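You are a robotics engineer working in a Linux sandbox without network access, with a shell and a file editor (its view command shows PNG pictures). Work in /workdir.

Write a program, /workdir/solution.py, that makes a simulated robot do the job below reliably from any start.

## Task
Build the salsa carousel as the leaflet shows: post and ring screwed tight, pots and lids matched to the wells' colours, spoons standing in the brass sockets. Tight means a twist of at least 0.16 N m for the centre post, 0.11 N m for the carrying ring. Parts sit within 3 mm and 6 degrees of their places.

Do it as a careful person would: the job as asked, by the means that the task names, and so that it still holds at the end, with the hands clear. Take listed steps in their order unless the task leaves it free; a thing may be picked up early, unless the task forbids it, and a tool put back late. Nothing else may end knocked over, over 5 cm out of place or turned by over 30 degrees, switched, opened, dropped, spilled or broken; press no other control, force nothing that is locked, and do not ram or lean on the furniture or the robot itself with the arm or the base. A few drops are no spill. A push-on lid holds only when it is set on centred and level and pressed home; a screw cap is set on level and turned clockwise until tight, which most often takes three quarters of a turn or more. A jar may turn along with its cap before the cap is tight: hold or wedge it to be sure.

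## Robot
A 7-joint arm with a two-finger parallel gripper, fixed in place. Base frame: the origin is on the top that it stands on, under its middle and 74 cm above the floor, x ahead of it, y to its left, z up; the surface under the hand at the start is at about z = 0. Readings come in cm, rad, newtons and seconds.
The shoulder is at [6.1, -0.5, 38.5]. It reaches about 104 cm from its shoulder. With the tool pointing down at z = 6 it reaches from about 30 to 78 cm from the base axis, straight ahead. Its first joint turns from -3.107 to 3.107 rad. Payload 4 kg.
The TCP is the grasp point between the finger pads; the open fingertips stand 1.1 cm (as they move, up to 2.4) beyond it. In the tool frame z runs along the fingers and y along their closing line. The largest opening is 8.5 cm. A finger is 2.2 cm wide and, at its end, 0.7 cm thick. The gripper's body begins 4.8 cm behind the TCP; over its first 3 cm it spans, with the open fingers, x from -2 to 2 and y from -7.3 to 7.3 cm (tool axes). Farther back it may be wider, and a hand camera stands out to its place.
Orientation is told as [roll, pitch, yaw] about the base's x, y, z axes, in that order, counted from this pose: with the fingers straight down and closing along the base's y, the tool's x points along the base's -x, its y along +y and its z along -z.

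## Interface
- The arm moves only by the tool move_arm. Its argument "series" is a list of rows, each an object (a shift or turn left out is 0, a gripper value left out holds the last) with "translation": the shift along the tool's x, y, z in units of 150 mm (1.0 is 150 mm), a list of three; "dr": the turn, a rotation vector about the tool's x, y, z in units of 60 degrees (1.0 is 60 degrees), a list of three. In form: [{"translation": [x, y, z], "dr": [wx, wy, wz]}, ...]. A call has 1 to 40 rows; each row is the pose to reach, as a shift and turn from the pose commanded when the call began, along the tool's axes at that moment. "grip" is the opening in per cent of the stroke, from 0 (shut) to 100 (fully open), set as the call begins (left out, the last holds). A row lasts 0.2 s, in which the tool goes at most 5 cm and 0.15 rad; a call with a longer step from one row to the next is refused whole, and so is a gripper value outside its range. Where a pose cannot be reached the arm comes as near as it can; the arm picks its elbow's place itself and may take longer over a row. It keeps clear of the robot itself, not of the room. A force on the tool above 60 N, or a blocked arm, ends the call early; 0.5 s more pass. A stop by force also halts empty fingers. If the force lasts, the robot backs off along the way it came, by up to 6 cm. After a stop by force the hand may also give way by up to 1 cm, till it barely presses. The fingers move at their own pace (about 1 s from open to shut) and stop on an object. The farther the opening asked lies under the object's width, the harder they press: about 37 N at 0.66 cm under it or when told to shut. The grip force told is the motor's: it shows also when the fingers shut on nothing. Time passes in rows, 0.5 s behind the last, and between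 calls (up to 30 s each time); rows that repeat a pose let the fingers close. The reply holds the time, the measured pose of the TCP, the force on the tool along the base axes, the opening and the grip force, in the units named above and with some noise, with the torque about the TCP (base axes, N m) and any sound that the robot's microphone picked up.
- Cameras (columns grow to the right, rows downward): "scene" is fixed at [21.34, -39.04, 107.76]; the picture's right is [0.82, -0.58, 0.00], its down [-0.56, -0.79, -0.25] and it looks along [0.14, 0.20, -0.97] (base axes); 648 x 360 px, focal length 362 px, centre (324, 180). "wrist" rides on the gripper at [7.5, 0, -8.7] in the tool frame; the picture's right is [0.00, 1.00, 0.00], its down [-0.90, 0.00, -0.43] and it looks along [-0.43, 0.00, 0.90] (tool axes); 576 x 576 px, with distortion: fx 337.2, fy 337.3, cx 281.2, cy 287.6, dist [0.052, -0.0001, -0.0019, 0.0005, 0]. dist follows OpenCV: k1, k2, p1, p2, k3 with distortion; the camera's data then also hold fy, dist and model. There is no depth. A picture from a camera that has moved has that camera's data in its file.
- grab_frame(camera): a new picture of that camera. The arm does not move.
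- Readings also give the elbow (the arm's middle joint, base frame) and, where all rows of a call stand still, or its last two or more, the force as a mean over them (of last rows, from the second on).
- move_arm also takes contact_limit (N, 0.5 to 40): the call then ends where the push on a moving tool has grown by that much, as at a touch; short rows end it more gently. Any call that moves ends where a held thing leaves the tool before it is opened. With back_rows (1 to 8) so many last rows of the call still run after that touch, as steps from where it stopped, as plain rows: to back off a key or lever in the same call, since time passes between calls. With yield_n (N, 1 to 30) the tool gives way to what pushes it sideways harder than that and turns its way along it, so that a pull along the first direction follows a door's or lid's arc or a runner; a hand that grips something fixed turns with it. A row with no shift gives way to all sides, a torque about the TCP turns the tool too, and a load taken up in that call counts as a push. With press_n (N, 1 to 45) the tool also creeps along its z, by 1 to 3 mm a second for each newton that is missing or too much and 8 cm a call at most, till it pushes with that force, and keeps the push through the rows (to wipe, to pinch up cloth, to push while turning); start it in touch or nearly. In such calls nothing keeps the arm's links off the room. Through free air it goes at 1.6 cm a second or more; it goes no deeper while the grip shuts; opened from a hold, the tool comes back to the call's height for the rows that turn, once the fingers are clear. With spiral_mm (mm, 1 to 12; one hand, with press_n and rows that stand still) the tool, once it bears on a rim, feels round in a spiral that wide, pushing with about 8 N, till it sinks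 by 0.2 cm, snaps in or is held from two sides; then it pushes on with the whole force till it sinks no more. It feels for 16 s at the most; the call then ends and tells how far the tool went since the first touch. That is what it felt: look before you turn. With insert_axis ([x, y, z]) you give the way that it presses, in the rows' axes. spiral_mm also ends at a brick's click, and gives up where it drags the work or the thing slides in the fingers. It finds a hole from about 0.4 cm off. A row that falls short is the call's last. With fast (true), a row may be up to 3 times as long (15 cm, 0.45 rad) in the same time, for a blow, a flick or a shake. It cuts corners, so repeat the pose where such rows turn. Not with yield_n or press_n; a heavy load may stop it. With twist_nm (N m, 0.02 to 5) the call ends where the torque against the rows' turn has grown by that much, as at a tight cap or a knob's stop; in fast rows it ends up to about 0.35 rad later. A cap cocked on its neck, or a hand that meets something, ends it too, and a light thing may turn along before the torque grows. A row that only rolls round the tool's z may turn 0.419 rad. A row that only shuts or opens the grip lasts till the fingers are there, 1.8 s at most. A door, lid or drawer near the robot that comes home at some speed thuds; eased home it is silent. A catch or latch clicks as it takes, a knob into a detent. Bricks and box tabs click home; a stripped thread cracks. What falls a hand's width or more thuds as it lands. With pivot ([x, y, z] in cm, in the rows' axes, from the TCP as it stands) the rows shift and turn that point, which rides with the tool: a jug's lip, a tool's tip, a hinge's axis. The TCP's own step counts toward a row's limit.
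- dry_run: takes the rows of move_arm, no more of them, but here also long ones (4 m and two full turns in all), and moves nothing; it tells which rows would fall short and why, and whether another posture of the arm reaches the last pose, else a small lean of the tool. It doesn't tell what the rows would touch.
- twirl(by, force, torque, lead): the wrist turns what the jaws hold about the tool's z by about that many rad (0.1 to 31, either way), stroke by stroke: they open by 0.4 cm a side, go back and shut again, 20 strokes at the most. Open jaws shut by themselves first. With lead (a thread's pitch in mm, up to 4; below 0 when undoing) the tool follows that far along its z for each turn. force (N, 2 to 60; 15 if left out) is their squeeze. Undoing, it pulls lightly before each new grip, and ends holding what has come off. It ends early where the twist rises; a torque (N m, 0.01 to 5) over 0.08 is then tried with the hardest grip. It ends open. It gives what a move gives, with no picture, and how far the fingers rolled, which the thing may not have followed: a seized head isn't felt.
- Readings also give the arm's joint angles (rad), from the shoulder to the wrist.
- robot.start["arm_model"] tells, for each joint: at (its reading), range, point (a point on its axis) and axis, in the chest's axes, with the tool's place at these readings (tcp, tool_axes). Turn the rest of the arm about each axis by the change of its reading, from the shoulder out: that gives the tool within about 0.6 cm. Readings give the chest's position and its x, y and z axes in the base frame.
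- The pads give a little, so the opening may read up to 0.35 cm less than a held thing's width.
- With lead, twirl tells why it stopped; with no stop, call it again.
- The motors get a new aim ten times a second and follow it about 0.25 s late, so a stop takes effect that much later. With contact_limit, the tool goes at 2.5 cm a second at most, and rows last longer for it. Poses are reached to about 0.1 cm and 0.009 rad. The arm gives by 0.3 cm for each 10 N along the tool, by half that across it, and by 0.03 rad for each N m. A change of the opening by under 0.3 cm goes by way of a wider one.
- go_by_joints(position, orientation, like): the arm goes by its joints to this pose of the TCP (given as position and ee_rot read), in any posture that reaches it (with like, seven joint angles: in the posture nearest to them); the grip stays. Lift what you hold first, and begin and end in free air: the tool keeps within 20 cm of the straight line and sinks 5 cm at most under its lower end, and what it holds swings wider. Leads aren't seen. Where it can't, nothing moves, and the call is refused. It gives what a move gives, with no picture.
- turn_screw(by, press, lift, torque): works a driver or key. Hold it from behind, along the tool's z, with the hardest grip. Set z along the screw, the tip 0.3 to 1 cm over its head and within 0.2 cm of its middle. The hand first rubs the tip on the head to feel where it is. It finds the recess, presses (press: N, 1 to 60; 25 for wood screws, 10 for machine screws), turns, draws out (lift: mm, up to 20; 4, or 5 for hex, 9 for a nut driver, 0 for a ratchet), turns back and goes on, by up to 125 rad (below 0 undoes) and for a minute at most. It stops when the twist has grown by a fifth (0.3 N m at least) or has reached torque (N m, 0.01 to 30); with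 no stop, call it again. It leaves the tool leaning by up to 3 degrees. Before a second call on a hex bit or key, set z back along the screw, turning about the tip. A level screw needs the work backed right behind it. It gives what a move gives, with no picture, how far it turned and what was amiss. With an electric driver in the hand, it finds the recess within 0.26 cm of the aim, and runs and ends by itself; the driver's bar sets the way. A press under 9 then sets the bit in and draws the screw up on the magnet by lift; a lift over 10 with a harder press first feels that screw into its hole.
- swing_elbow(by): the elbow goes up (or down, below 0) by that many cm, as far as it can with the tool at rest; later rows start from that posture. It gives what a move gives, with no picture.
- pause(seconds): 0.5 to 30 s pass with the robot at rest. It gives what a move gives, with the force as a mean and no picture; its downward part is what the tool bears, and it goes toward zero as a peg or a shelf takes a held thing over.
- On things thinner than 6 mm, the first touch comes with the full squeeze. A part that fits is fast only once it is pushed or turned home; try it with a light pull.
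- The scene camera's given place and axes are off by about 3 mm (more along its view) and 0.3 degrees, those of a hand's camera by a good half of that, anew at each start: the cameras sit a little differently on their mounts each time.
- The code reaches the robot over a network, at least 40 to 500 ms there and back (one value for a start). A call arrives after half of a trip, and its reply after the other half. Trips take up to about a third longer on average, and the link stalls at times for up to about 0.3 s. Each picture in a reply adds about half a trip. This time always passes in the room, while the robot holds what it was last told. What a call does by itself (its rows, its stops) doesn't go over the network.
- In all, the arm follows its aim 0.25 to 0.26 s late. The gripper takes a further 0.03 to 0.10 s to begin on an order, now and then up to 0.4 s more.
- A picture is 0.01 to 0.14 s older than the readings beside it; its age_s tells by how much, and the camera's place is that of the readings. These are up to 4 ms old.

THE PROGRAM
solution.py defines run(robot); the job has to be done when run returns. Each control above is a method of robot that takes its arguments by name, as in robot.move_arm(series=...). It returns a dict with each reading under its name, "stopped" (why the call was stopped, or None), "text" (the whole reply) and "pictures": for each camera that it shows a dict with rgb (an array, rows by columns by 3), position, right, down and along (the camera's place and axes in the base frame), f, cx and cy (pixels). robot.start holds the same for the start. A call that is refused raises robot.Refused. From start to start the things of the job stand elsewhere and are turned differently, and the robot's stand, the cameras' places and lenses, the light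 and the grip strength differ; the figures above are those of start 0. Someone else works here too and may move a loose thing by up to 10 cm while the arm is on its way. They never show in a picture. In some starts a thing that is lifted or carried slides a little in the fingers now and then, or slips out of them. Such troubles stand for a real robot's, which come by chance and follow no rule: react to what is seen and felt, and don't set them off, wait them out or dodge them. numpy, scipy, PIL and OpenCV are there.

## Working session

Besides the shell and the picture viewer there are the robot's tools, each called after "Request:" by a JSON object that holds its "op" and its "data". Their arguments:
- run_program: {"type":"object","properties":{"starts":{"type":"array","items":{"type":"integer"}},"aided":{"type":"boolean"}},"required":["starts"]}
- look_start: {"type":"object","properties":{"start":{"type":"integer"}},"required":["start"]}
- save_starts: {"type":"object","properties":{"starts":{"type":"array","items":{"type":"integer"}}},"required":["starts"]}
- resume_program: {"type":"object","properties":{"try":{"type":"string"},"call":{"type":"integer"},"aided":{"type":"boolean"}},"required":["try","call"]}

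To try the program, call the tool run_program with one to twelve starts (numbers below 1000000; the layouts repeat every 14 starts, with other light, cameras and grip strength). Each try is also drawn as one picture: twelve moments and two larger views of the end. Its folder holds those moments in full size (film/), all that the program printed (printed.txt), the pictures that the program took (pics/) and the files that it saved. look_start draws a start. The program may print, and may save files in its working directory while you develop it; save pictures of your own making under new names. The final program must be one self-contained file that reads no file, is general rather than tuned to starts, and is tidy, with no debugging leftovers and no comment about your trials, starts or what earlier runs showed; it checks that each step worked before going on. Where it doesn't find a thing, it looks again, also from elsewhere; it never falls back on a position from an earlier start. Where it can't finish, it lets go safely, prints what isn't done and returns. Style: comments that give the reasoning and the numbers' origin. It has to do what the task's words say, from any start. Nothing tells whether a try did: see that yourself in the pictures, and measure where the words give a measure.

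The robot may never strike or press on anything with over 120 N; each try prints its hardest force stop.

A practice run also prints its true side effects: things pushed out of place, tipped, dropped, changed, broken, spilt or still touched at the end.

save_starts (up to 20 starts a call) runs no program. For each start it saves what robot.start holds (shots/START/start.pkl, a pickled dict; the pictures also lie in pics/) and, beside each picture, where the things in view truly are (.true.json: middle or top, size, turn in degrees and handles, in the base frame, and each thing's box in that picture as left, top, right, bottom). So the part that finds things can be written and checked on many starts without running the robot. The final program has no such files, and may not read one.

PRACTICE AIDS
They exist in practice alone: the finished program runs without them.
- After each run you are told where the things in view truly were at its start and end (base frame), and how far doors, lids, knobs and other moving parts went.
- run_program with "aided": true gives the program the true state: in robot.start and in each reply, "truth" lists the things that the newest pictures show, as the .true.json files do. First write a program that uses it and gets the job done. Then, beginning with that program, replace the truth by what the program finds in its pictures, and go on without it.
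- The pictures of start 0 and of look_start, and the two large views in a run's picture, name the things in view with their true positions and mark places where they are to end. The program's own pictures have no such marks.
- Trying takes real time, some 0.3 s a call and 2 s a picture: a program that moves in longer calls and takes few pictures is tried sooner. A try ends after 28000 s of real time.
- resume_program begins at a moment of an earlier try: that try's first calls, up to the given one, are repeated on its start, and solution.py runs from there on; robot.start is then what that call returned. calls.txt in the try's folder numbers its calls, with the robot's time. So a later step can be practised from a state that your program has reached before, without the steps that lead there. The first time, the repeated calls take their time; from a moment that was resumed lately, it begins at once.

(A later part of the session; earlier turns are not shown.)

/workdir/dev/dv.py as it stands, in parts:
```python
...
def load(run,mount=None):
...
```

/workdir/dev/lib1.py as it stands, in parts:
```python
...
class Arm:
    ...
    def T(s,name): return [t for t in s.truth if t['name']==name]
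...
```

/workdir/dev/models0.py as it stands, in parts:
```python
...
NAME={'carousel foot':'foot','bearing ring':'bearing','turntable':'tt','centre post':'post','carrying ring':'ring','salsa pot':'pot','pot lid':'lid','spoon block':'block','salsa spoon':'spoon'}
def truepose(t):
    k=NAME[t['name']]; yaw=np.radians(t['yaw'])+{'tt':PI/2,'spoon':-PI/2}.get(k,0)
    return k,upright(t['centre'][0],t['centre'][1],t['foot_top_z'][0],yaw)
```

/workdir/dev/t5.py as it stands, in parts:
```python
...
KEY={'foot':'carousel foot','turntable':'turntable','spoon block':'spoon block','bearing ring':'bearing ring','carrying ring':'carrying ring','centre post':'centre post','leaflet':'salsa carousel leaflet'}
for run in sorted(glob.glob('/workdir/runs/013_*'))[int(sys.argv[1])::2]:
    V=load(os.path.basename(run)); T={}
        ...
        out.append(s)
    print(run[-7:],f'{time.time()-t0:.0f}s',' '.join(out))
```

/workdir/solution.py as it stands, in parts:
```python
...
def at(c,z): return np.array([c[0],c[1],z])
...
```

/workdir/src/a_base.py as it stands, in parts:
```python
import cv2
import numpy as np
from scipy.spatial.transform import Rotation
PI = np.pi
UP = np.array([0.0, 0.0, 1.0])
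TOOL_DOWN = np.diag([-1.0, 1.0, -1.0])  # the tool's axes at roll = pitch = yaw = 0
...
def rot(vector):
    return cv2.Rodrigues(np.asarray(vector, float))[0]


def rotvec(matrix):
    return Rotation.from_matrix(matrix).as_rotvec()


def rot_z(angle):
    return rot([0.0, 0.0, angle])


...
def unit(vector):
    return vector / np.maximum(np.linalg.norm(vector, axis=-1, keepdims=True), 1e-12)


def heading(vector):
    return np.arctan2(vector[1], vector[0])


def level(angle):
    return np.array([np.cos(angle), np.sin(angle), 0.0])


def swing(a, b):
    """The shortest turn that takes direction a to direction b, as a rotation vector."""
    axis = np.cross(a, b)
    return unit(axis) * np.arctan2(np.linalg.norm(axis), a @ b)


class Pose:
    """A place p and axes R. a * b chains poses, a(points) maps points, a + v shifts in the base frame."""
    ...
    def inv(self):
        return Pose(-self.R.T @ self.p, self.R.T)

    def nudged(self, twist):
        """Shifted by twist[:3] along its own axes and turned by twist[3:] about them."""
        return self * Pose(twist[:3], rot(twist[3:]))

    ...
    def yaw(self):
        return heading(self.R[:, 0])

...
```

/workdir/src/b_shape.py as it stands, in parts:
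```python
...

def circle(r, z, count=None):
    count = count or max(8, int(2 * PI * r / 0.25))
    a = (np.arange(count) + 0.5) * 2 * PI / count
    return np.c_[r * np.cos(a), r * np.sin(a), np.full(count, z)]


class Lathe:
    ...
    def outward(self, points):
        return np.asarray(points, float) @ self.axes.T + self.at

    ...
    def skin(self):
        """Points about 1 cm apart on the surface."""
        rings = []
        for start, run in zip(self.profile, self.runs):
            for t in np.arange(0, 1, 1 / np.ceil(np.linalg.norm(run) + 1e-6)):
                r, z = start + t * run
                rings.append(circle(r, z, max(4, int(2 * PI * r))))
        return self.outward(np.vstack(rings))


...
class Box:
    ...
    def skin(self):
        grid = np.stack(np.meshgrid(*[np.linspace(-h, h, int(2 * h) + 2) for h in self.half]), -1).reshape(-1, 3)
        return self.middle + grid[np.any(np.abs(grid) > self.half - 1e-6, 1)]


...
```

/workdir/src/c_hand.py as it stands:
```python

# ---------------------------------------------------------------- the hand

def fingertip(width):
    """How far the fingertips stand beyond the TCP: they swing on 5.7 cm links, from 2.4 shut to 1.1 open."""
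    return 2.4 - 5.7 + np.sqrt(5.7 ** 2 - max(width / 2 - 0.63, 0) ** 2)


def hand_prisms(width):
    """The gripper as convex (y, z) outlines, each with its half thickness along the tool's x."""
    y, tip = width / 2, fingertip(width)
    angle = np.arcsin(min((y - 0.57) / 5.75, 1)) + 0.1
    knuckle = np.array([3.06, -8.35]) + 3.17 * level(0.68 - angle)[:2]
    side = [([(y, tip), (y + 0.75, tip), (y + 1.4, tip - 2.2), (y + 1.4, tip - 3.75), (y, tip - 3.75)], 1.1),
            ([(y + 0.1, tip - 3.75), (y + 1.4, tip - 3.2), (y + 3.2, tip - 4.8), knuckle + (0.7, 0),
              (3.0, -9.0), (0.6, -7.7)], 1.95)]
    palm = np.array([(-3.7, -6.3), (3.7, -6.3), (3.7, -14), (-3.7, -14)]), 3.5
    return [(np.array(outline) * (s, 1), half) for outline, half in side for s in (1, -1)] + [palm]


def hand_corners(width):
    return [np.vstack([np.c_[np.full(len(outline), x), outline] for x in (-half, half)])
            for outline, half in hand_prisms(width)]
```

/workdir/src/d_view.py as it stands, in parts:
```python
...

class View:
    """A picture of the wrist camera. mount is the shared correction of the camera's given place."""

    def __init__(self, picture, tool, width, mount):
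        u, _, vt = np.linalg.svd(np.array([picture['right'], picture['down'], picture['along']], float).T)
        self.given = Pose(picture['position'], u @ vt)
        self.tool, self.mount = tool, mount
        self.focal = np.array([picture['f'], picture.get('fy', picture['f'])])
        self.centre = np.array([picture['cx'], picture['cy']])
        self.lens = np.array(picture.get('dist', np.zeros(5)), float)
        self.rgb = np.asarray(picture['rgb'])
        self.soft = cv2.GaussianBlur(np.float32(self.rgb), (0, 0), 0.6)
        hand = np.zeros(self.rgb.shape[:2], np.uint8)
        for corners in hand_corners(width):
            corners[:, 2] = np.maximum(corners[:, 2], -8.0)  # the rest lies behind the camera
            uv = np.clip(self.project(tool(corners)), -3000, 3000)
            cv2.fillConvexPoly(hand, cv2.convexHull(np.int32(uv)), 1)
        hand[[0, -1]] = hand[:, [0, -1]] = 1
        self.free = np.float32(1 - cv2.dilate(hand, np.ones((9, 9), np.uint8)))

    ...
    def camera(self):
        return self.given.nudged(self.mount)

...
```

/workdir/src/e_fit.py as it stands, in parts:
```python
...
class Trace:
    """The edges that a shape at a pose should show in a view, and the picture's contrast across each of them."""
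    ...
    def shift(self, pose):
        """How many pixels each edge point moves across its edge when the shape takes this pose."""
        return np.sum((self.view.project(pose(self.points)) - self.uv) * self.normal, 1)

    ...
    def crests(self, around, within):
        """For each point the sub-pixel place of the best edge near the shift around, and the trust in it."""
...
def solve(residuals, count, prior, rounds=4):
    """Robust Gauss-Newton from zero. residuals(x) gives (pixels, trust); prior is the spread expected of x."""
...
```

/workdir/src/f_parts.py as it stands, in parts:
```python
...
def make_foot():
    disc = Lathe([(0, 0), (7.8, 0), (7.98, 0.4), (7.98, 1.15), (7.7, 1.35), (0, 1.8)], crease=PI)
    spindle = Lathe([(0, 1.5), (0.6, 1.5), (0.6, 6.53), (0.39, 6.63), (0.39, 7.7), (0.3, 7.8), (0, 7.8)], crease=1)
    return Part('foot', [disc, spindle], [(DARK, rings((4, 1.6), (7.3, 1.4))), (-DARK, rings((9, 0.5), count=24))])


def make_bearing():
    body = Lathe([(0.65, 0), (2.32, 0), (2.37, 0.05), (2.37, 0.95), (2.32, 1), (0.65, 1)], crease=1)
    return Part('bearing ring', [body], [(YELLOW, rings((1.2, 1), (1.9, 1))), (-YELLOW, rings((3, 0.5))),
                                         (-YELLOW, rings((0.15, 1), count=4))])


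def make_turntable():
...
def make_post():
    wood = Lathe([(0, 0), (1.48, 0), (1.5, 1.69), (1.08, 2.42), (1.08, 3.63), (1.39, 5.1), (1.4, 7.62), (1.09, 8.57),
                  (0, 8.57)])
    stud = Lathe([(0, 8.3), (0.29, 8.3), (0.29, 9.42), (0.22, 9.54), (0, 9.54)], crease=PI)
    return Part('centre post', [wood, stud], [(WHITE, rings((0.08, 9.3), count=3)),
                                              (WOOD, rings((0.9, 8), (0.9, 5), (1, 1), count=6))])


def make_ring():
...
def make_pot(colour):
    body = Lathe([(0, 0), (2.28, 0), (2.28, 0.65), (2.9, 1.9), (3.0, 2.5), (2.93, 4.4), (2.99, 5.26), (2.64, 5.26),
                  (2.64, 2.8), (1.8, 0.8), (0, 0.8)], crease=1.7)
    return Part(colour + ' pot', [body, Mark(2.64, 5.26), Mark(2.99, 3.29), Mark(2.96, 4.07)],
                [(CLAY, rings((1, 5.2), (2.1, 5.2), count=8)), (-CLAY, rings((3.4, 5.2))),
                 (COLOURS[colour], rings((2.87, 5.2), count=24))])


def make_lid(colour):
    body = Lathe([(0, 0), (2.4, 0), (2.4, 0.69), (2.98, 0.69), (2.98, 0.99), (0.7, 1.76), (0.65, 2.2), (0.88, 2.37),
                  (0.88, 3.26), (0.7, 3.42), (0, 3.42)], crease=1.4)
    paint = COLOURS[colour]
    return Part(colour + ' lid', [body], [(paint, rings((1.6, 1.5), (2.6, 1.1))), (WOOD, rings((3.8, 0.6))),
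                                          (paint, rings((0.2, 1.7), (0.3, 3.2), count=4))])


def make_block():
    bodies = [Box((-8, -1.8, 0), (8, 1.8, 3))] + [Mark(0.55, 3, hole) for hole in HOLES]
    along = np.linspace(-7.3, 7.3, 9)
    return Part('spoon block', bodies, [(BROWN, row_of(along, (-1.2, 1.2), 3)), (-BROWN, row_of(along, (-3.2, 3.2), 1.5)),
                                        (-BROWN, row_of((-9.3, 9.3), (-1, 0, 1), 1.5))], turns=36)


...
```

```bash
cd /workdir/src; cat >> e_fit.py <<'E'

def calibrate(views, things):
    """Corrects the camera's mount, shared by the views, together with the places of the (bodies, pose) things."""
    mount, poses = views[0].mount, [pose for _, pose in things]
    slide = np.eye(6)[[0, 1, 5]]
    for within in (4.0, 2.5, 1.5, 1.2):
        seen = [(k, Trace(view, things[k][0], poses[k], things[:k] + things[k + 1:], within + 2))
                for k in range(len(things)) for view in views]
        seen = [(k, trace) for k, trace in seen if len(trace.points) > 3]
        place, trust = map(np.concatenate, zip(*[trace.crests(0, within) for _, trace in seen]))
        before = mount.copy()

        def residuals(x):
            mount[:] = before + x[:6]
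            moved = [pose.nudged(step @ slide) for pose, step in zip(poses, x[6:].reshape(-1, 3))]
            return np.concatenate([trace.shift(moved[k]) for k, trace in seen]) - place, trust

        x = solve(residuals, 6 + 3 * len(things), [0.2] * 3 + [0.005] * 3 + [0.3, 0.3, 0.02] * len(things), 8)
        left = residuals(x)[0]
        poses = [pose.nudged(step @ slide) for pose, step in zip(poses, x[6:].reshape(-1, 3))]
    return poses, np.median(np.abs(left[trust > 0]))

E
cd /workdir/dev; cat > t6.py <<'E'
from models0 import *
import time
MK={'foot':make_foot(),'bearing':make_bearing(),'tt':make_turntable(),'post':make_post(),'ring':make_ring(),'pot':make_pot('red'),'lid':make_lid('red'),'block':make_block()}
for run in sorted(glob.glob('/workdir/runs/013_*'))[int(sys.argv[1])::2]:
    mount=np.zeros(6); V=load(os.path.basename(run),mount); T={}
    for v in V.values():
        for t in v.truth:
            if NAME.get(t['name']) in MK: T[t['name'],tuple(t['centre'])]=t
    P=[truepose(t) for t in T.values()]; t0=time.time()
    for sel in (lambda n:True, lambda n:n[0]=='c'):
        mount[:]=0
        views=[v for n,v in V.items() if sel(n)]
        Q,res=calibrate(views,[(MK[k].bodies,p) for k,p in P])
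        e=np.array([q.p[:2]-p.p[:2] for q,(k,p) in zip(Q,P)]); f=[k for k,p in P].index('foot')
        print(run[-7:],f'{time.time()-t0:.0f}s',np.round(mount[:3],2),np.round(np.degrees(mount[3:]),2),f'res {res:.2f}','mean',np.round(e.mean(0),2),'max',np.round(np.abs(e).max(0),2),'foot',np.round(e[f],2))
E
python t6.py 0 > o0.txt & python t6.py 1 > o1.txt; wait; cat o0.txt o1.txt
```

```text
_start0 9s [-0.07 -0.03 -0.16] [-0.    0.08 -0.08] res 0.22 mean [0.04 0.02] max [0.09 0.08] foot [0.06 0.02]
_start0 13s [-0.07 -0.04 -0.16] [-0.01  0.07 -0.02] res 0.21 mean [0.03 0.  ] max [0.11 0.07] foot [0.05 0.02]
start10 9s [-0.05  0.17  0.24] [-0.01  0.27 -0.15] res 0.29 mean [0.04 0.02] max [0.2  0.06] foot [ 0.09 -0.01]
start10 13s [-0.01  0.18  0.26] [-0.    0.18 -0.13] res 0.26 mean [0.06 0.02] max [0.17 0.08] foot [ 0.09 -0.02]
start17 9s [ 0.23  0.28 -0.27] [ 0.02 -0.08  0.07] res 0.26 mean [ 0.01 -0.  ] max [0.08 0.07] foot [-0.01  0.  ]
start17 15s [ 0.27  0.29 -0.26] [ 0.03 -0.15  0.06] res 0.23 mean [ 0.1  -0.02] max [0.58 0.22] foot [-0.01 -0.  ]
start21 10s [ 0.09 -0.01 -0.05] [-0.02  0.14  0.05] res 0.25 mean [0.02 0.03] max [0.14 0.09] foot [ 0.05 -0.03]
start21 14s [ 0.1  -0.01 -0.02] [-0.02  0.1   0.08] res 0.22 mean [0.04 0.01] max [0.15 0.05] foot [ 0.05 -0.03]
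_start5 9s [ 0.04 -0.1   0.04] [ 0.03 -0.01  0.09] res 0.29 mean [-0.01 -0.06] max [0.04 0.1 ] foot [-0.   -0.07]
_start5 14s [ 0.05 -0.16  0.06] [-0.07 -0.01 -0.02] res 0.26 mean [ 0.03 -0.02] max [0.22 0.13] foot [ 0.   -0.06]
_start8 9s [-0.12 -0.02  0.07] [-0.05 -0.03  0.1 ] res 0.25 mean [ 0.05 -0.02] max [0.11 0.08] foot [ 0.01 -0.03]
_start8 14s [-0.12  0.02  0.08] [ 0.03 -0.02  0.02] res 0.22 mean [ 0.06 -0.03] max [0.22 0.1 ] foot [ 0.01 -0.04]
_start1 9s [ 0.18 -0.08 -0.08] [ 0.01  0.07 -0.07] res 0.25 mean [ 0.01 -0.07] max [0.12 0.15] foot [ 0.03 -0.05]
_start1 14s [ 0.18 -0.12 -0.05] [-0.07  0.08 -0.07] res 0.22 mean [ 0.02 -0.06] max [0.15 0.14] foot [ 0.03 -0.05]
start13 9s [-0.05  0.09  0.43] [-0.12  0.18  0.06] res 0.27 mean [-0.08  0.01] max [0.14 0.06] foot [-0.08  0.04]
start13 13s [0.01 0.12 0.42] [-0.06  0.08  0.  ] res 0.22 mean [-0.04  0.  ] max [0.19 0.04] foot [-0.08  0.04]
_start2 9s [-0.12  0.02  0.11] [-0.12  0.16  0.16] res 0.33 mean [-0.01  0.01] max [0.11 0.07] foot [0.02 0.05]
_start2 15s [-0.08  0.05  0.09] [-0.08  0.08  0.13] res 0.28 mean [0.02 0.  ] max [0.09 0.13] foot [0.02 0.04]
_start4 12s [-0.12  0.06  0.02] [ 0.07  0.08 -0.08] res 0.31 mean [0.09 0.01] max [0.12 0.08] foot [0.1  0.01]
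_start4 16s [-0.08  0.07  0.02] [ 0.07  0.   -0.06] res 0.28 mean [0.13 0.  ] max [0.27 0.11] foot [0.1  0.01]
_start6 9s [0.18 0.15 0.17] [-0.01  0.3   0.27] res 0.32 mean [-0.01  0.01] max [0.09 0.1 ] foot [0.   0.08]
_start6 14s [0.15 0.19 0.18] [0.1  0.27 0.2 ] res 0.37 mean [-0.02  0.01] max [0.17 0.1 ] foot [-0.03  0.02]
_start9 9s [-0.02  0.02 -0.17] [0.16 0.17 0.07] res 0.29 mean [-0.01  0.02] max [0.1 0.1] foot [0.03 0.06]
_start9 13s [-0.04 -0.03 -0.16] [ 0.06  0.26 -0.13] res 0.29 mean [-0.    0.08] max [0.18 0.2 ] foot [0.03 0.07]
```

```bash
cd /workdir; python - <<'E'
import pickle,numpy as np
for s in range(14):
    d=pickle.load(open(f'shots/{s}/start.pkl','rb'))
    sc=d['pictures']['scene']; aim=sc['position']-sc['along']*sc['position'][2]/sc['along'][2]
    print(s,d['chest position'],d['position'],d['ee_rot'],np.round(aim[:2]),round(float(np.arctan2(aim[1],aim[0]-6)),2),d.get('joints allow a turn about the tool\'s z of'))
print([k for k in d]); m=d['arm_model']; print(str(m)[:1100])
E
grep -h "|" runs/00[6-9]*/printed.txt runs/01[0-2]*/printed.txt | sed 's/[-0-9.]\+/N/g' | sort | uniq -c | sort -rn | head -12 | cut -c1-250; grep -ho "stop .* t " runs/00[6-9]*/printed.txt runs/01[0-2]*/printed.txt | sed 's/[-0-9.]\+/N/g' | sort | uniq -c | sort -rn | head; python - <<'E'
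import pickle
L=pickle.load(open('/workdir/runs/012_start0/views.pkl','rb')); print(L[3][2]['text']); print([k for k in L[3][2]])
E
```

```text
0 [-0.0, 0.01, 38.5] [52.53, -14.03, 28.06] [0.0, -0.002, 0.0] [ 37. -16.] -0.48 None
1 [0.0, -0.01, 38.48] [35.41, 37.96, 34.1] [0.0, 0.0, 0.0] [41. 18.] 0.47 None
2 [0.01, -0.01, 38.47] [17.0, 44.96, 30.68] [0.0, 0.0, 0.0] [38. 18.] 0.52 None
3 [-0.02, 0.0, 38.47] [26.35, 48.13, 28.99] [0.0, 0.0, 0.0] [43. 24.] 0.58 None
4 [-0.02, 0.02, 38.48] [54.37, 0.52, 31.62] [0.001, -0.002, 0.002] [43. 27.] 0.62 None
5 [-0.01, 0.0, 38.47] [48.42, 24.57, 35.31] [0.002, 0.0, 0.0] [30. 29.] 0.86 None
6 [0.02, 0.0, 38.48] [54.33, 4.34, 34.61] [0.0, 0.0, 0.0] [31. 24.] 0.76 None
7 [-0.01, 0.0, 38.48] [16.75, 39.15, 25.58] [0.0, 0.0, 0.0] [37. 20.] 0.57 None
8 [0.01, 0.01, 38.5] [54.02, -5.8, 28.81] [0.0, 0.0, 0.002] [44. 19.] 0.46 None
9 [-0.01, 0.01, 38.49] [54.21, -3.35, 31.22] [0.0, 0.0, 0.002] [35. 10.] 0.35 None
10 [0.0, -0.0, 38.45] [52.74, -3.32, 29.34] [0.0, 0.0, 0.0] [42. 15.] 0.4 None
11 [0.01, -0.0, 38.47] [54.19, 4.26, 35.99] [0.0, -0.002, 0.0] [34. 31.] 0.84 None
12 [0.01, 0.01, 38.47] [26.64, 38.63, 30.81] [0.0, 0.0, 0.0] [37. 16.] 0.47 None
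13 [0.01, 0.01, 38.48] [28.69, 35.49, 28.99] [0.0, 0.0, 0.0] [38. 22.] 0.62 None
['stopped', 'text', 'clock', 'position', 'ee_rot', 'ft_force', 'wrist_torque', 'gripper_width', 'grasp_force', 'joint angles', 'elbow', 'chest position', 'chest axes', 'pictures', 'arm_model']
{'at': [0.91595, 0.39497, -0.11345, 1.7661, 0.05236, 0.98332, 2.09178], 'range': [[-3.05433, 3.05433], [-2.19911, 2.19911], [-3.05433, 3.05433], [0.03491, 2.53073], [-3.05433, 3.05433], [-2.04204, 2.04204], [-3.05433, 3.05433]], 'point': [[6.0, 0.0, -12.83], [6.43, -0.33, 0.0], [11.86, 5.71, 19.42], [16.25, 12.46, 38.87], [24.34, 27.84, 27.34], [28.72, 35.5, 21.47], [28.7, 35.5, 4.72]], 'axis': [[0.0, 0.0, 1.0], [-0.7932, 0.609, 0.0], [-0.2344, -0.3053, -0.923], [-0.8517, 0.5223, 0.0435], [-0.4143, -0.7219, 0.5543], [-0.8673, 0.4978, 0.0], [0.0, 0.0, 1.0]], 'slides': [False, False, False, False, False, False, False], 'tcp': [28.7, 35.5, -9.48], 'tool_axes': [[-1.0, 0.0, 0.0], [0.0, 1.0, 0.0], [0.0, 0.0, -1.0]]}
     26       | mean force: [N, N, N]
      4       | stopped in row N: the force on the tool changed by as much as was asked; the commanded pose now lies on the row's line, as far along as the tool got
      3       | strokes: N
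      3       | fingers rolled: N
      1       | out of reach, approached as far as the arm can: row N (row N: joint N at its end (N is at the shoulder); short by N cm and N rad)
    220 stop  t 
     69 stop None t 
     10 stop stopped in row N: the force on the tool changed by as much as was asked; the commanded pos t 
      4 stop stopped in row N: the force on the tool changed by as much as was asked; the commanded pose now lies on the row's line, as far along as the tool got t 
      2 stop stopped in row N: the torque grew by the amount asked; the commanded pose is now the meas t 
clock: 552.5
position: [61.52, -8.25, 23.9]
ee_rot: [-0.002, 0.0, 2.812]
ft_force: [0.3, 0.8, -0.3]
wrist_torque: [0.04, -0.05, -0.03]
gripper_width: 0.77
grasp_force: 37.0
joint angles: [-0.583, 0.927, -0.913, 1.297, 0.726, 1.255, -0.675]
elbow: [33.18, -19.22, 64.36]
joints allow a turn about the tool's z of: [3.491, -4.014]
chest position: [-0.0, 0.01, 38.5]
chest axes: [[1.0, 0.0, 0.0], [0.0, 1.0, 0.0], [0.0, 0.0, 1.0]]
['stopped', 'text', 'clock', 'position', 'ee_rot', 'ft_force', 'wrist_torque', 'gripper_width', 'grasp_force', 'joint angles', 'elbow', "joints allow a turn about the tool's z of", 'chest position', 'chest axes', 'truth']
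```

```bash
cd /workdir/src; python - <<'E'
s=open('b_shape.py').read()
s=s.replace('''        """Points about 1 cm apart on the surface."""
        rings = []
        for start, run in zip(self.profile, self.runs):
            for t in np.arange(0, 1, 1 / np.ceil(np.linalg.norm(run) + 1e-6)):
                r, z = start + t * run
                rings.append(circle(r, z, max(4, int(2 * PI * r))))
        return self.outward(np.vstack(rings))''','''        """Points all over the surface."""
        return self.outward(np.vstack([circle(*(start + t * run), max(4, int(2 * PI * (start + t * run)[0] / MESH)))
                                       for start, run in zip(self.profile, self.runs)
                                       for t in np.arange(0, 1, 1 / np.ceil(np.linalg.norm(run) / MESH + 1e-6))]))''')
s=s.replace("int(2 * h) + 2) for h in self.half]), -1).reshape(-1, 3)","int(2 * h / MESH) + 2) for h in self.half]), -1)\n        grid = grid.reshape(-1, 3)")
s=s.replace("def circle(","MESH = 0.4  # cm between the points that stand for a surface\n\n\ndef circle(")
open('b_shape.py','w').write(s)
s=open('c_hand.py').read()
s=s.rstrip('\n')+'''


@functools.lru_cache(None)
def hand_skin(width):
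    """Points on the fingers, the palm, the last link and the camera, in the tool's axes."""
    points = []
    for outline, half in hand_prisms(width)[:-1]:
        for a, b in zip(outline, np.roll(outline, -1, 0)):
            yz = np.linspace(a, b, int(np.linalg.norm(b - a) / 0.6) + 2)
            points += [np.c_[np.full(len(yz), x), yz] for x in np.linspace(-half, half, int(half / 0.3) + 2)]
    points += [circle(r, z, 24) for r, z in ((0.8, -6.3), (1.8, -6.3), (2.8, -6.3), (3.6, -6.6), (3.8, -8), (3.8, -10))]
    points += [circle(4.6, z, 24) for z in range(-14, -34, -3)]
    points.append(Box((3, -4.6, -12), (10, 4.6, -7.5)).skin()[::5])
    return np.vstack(points)


def hand_axes(yaw, pitch=0.0):
    """Fingers down, closing across yaw; the camera stands out against yaw. Pitch leans the hand toward yaw."""
    return rot_z(yaw) @ rot([0, pitch, 0]) @ TOOL_DOWN

'''
open('c_hand.py','w').write(s)
s=open('a_base.py').read()
s=s.replace("import cv2\n","import functools\n\nimport cv2\n")
open('a_base.py','w').write(s)
E
cat > h_arm.py <<'E'

# ---------------------------------------------------------------- the arm

BASE_AXIS = np.array([6.0, 0.0, 0.0])
SHOULDER = np.array([6.1, -0.5, 38.5])
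STROKE = 8.5


class Trouble(Exception):
    """A step has not worked; the text says why."""


class Slipped(Trouble):
    pass


def bearing(point):
    return heading(point - BASE_AXIS)


def wrist_angles(pose):
    """The tool's lean and its twist, both counted from the bearing of the TCP. The last joint is at twist - pi."""
    axes = rot_z(-bearing(pose.p)) @ pose.R
    lean = swing(-UP, axes[:, 2])
    return lean, heading((rot(-lean) @ axes @ TOOL_DOWN)[:, 0]) % (2 * PI)


def ease(pose):
    """How far from its limits the arm is at this pose; below 0 it can't be there.

    The wrist, 31 cm behind the TCP, must lie 25.2 to 72.8 cm from the shoulder (the elbow's range), and the
    last joint needs 0.5 rad to spare, since the elbow's swivel adds to it.
    """
    span = np.linalg.norm(pose((0, 0, -30.95)) - SHOULDER)
    twist = wrist_angles(pose)[1]
    return min(span - 25.7, 72 - span, 6 * (min(twist, 2 * PI - twist) - 0.5))


def eased(count):
    """Shares of a move for count rows that start and end gently."""
    t = np.arange(1, count + 1) / count
    return (t + t * t * (3 - 2 * t)) / 2


class Arm:
    """Keeps track of the commanded pose (aim), from which the rows count, and of the measured one (pose)."""

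    def __init__(self, robot):
        self.robot = robot
        self.load = None  # the part in the fingers
        self.held_width = 0.0
        self.mount = np.zeros(6)
        self.read(robot.start)
        self.aim = self.pose
        picture = robot.start['pictures']['wrist']
        self.camera = self.pose.inv() * camera_of(picture)

    def read(self, reply):
        self.reply = reply
        self.pose = Pose(reply['position'], Rotation.from_euler('xyz', reply['ee_rot']).as_matrix() @ TOOL_DOWN)
        self.width = reply['gripper_width']
        self.stop = reply['stopped'] or ''

    def look(self):
        picture = self.robot.grab_frame(camera='wrist')['pictures']['wrist']
        self.pose = camera_of(picture) * self.camera.inv()
        return View(picture, self.pose, self.width, self.mount)

    def rows(self, poses, touching=False, **options):
        """One call through the poses; tells whether it ran to its end."""
        start, back = self.aim, self.aim.inv()
        series = [{'translation': ((back * pose).p / 15).tolist(), 'dr': (rotvec((back * pose).R) * 3 / PI).tolist()}
                  for pose in poses]
        self.read(self.robot.move_arm(series=series, **options))
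        self.aim = poses[-1]
        miss = self.pose.p - self.aim.p
        short = 'out of reach' in self.reply['text'] or np.linalg.norm(miss) > 0.8
        if "row's line" in self.stop:
            way = unit(self.aim.p - start.p)
            self.aim = self.aim + way * (miss @ way)
        elif self.stop or short:
            self.aim = self.pose
        elif 'press_n' in options:
            self.aim = self.aim + self.aim.R[:, 2] * (miss @ self.aim.R[:, 2])
        elif not touching:
            # In free air the arm scatters about its aim, so a part of each miss is the book-keeping's own error.
            self.aim = Pose(self.aim.p + 0.3 * miss, self.aim.R @ rot(0.3 * rotvec(self.aim.R.T @ self.pose.R)))
        if self.load and self.width < self.held_width - max(0.25 * self.held_width, 0.3):
            raise Slipped('it slipped out of the fingers')
        return not (self.stop or short)

    def line(self, goal, step=3.0, **options):
        shift, turn = goal.p - self.aim.p, rotvec(self.aim.R.T @ goal.R)
        count = int(1.25 * max(np.linalg.norm(shift) / step, np.linalg.norm(turn) / 0.14)) + 1
        return self.rows([Pose(self.aim.p + t * shift, self.aim.R @ rot(t * turn)) for t in eased(count)], **options)

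    def settle(self, goal):
        """Goes to goal, and once more if the arm's scatter has left it over 0.6 mm off."""
        for _ in range(2):
            if np.linalg.norm(self.pose.p - goal.p) > 0.06 or np.linalg.norm(rotvec(self.pose.R.T @ goal.R)) > 0.008:
                self.line(goal)

    def arc(self, goal, bulge=0.0):
        """Poses from the aim to goal round the base, turning the wrist the way that avoids its last joint's end."""
        ends = []
        for pose in (self.aim, goal):
            lean, twist = wrist_angles(pose)
            ends.append(np.r_[np.hypot(*(pose.p - BASE_AXIS)[:2]), bearing(pose.p), pose.p[2], twist, lean])
        ends[0][3] += 2 * PI * np.round((self.reply['joint angles'][6] + PI - ends[0][3]) / (2 * PI))
        change = ends[1] - ends[0]
        length = np.linalg.norm([abs(change[0]) + 3 * abs(bulge), (max(ends[0][0], ends[1][0]) + abs(bulge)) * change[1],
                                 change[2]])
        turn = abs(change[1] + change[3]) + np.linalg.norm(change[4:]) + abs(change[1]) * np.linalg.norm(ends[0][4:])
        poses = []
        for t in eased(int(1.25 * max(length / 4.2, turn / 0.14)) + 1):
            r, angle, z, twist, *lean = ends[0] + t * change
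            poses.append(Pose(BASE_AXIS + (r + bulge * np.sin(PI * t)) * level(angle) + z * UP,
                              rot_z(angle) @ rot(lean) @ hand_axes(twist)))
        return poses

    def follow(self, poses):
        """Goes through free air, in calls of less than half a turn each."""
        for piece in np.array_split(np.array(poses), -(-len(poses) // 21)):
            if not self.rows(list(piece)) and np.linalg.norm(self.pose.p - piece[-1].p) > 1.5:
                raise Trouble('the arm was stopped on its way')

    def grip(self, width):
        if width > 0:
            self.load = None
        self.rows([self.aim], touching=True, grip=float(np.clip(100 * width / STROKE, 0, 100)))

    def force(self):
        """The mean force on the tool; a single reading is too noisy for light touches."""
        self.read(self.robot.pause(seconds=0.5))
        return np.array(self.reply['ft_force'], float)

    def torque(self):
        """The twist about the vertical, as a mean of readings that scatter by 0.025 N m."""
        readings = []
        for _ in range(4):
            self.force()
            readings.append(self.reply['wrist_torque'][2])
        return np.mean(readings)


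# ---------------------------------------------------------------- the room

PLATE = Box((-8.8, -12.8, 6), (12.5, 22.2, 9.7))  # the robot's mounting plate, which overhangs the table
MAST = np.array([-2.0, 17.0, 0.0])                # a mast stands on it here


class Room:
    """The height of everything known, on a grid, widened by each of several gaps."""

    CELL, CORNER, SHAPE = 0.25, np.array([-40.0, -90.0]), (560, 720)
    GAPS = (0.25, 0.5, 0.75, 1.0, 1.5, 2.0)

    def __init__(self, parts):
        points = np.vstack([PLATE.skin()] + [circle(r, 60) + MAST for r in np.arange(0.2, 6, MESH)]
                           + [part.pose(part.skin) for part in parts if part.pose])
        top = np.full(self.SHAPE, -10, np.float32)
        np.maximum.at(top, self.cells(points), points[:, 2])
        sizes = [2 * int(gap / self.CELL) + 1 for gap in self.GAPS]
        self.tops = [cv2.dilate(top, cv2.getStructuringElement(cv2.MORPH_ELLIPSE, (size, size))) for size in sizes]

    def cells(self, points):
        return tuple(np.clip((points[:, :2] - self.CORNER) / self.CELL, 0, np.array(self.SHAPE) - 1).astype(int).T)

    def gap(self, points):
        """The sideways room round the points, which they also keep on their way straight down; 0 if there is none."""
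        cells, result = self.cells(points), 0.0
        for gap, top in zip(self.GAPS, self.tops):
            if np.any(points[:, 2] < np.maximum(top[cells] + 0.1, 0.1)):
                break
            result = gap
        return result

    def rise(self, points):
        """How far the points have to rise to pass 1.5 cm over everything within 2 cm of them."""
        return np.max(np.maximum(self.tops[-1][self.cells(points)], 0) + 1.5 - points[:, 2])

E
python - <<'E'
s=open('/workdir/src/d_view.py').read()
s=s.replace('''        u, _, vt = np.linalg.svd(np.array([picture['right'], picture['down'], picture['along']], float).T)
        self.given = Pose(picture['position'], u @ vt)
''','''        self.given = camera_of(picture)
''').replace('class View:','''def camera_of(picture):
    u, _, vt = np.linalg.svd(np.array([picture['right'], picture['down'], picture['along']], float).T)
    return Pose(picture['position'], u @ vt)


class View:''')
open('/workdir/src/d_view.py','w').write(s)
E
grep -n "mean force" -B1 /workdir/runs/008_start0/printed.txt | head -6 | cut -c1-220
```

```text
1-1 twirl{'by': 9, 'force': 15, 'torque': 0.22, 'lead': 1.5} -> [36.01, -5.89, 13.9] [0.003, -0.002, -0.56] F [-0.4, 0.3, 0.3] T [0.0, 0.02, 0.03] w 4.12 0.0 stop None t 172.4 q [0.443, 0.679, 0.906, 2.337, -1.042, 0.613
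2:      | mean force: [0.02, 0.02, -0.04]
--
13-11 grip 0.00 -> [52.42, 1.53, 4.18] [0.003, -0.002, 1.848] F [-0.8, -0.5, 0.5] T [-0.01, -0.03, -0.01] w 0.57 35.8 stop None t 186.4 
14:      | mean force: [0.13, 0.06, -0.08]
--
```

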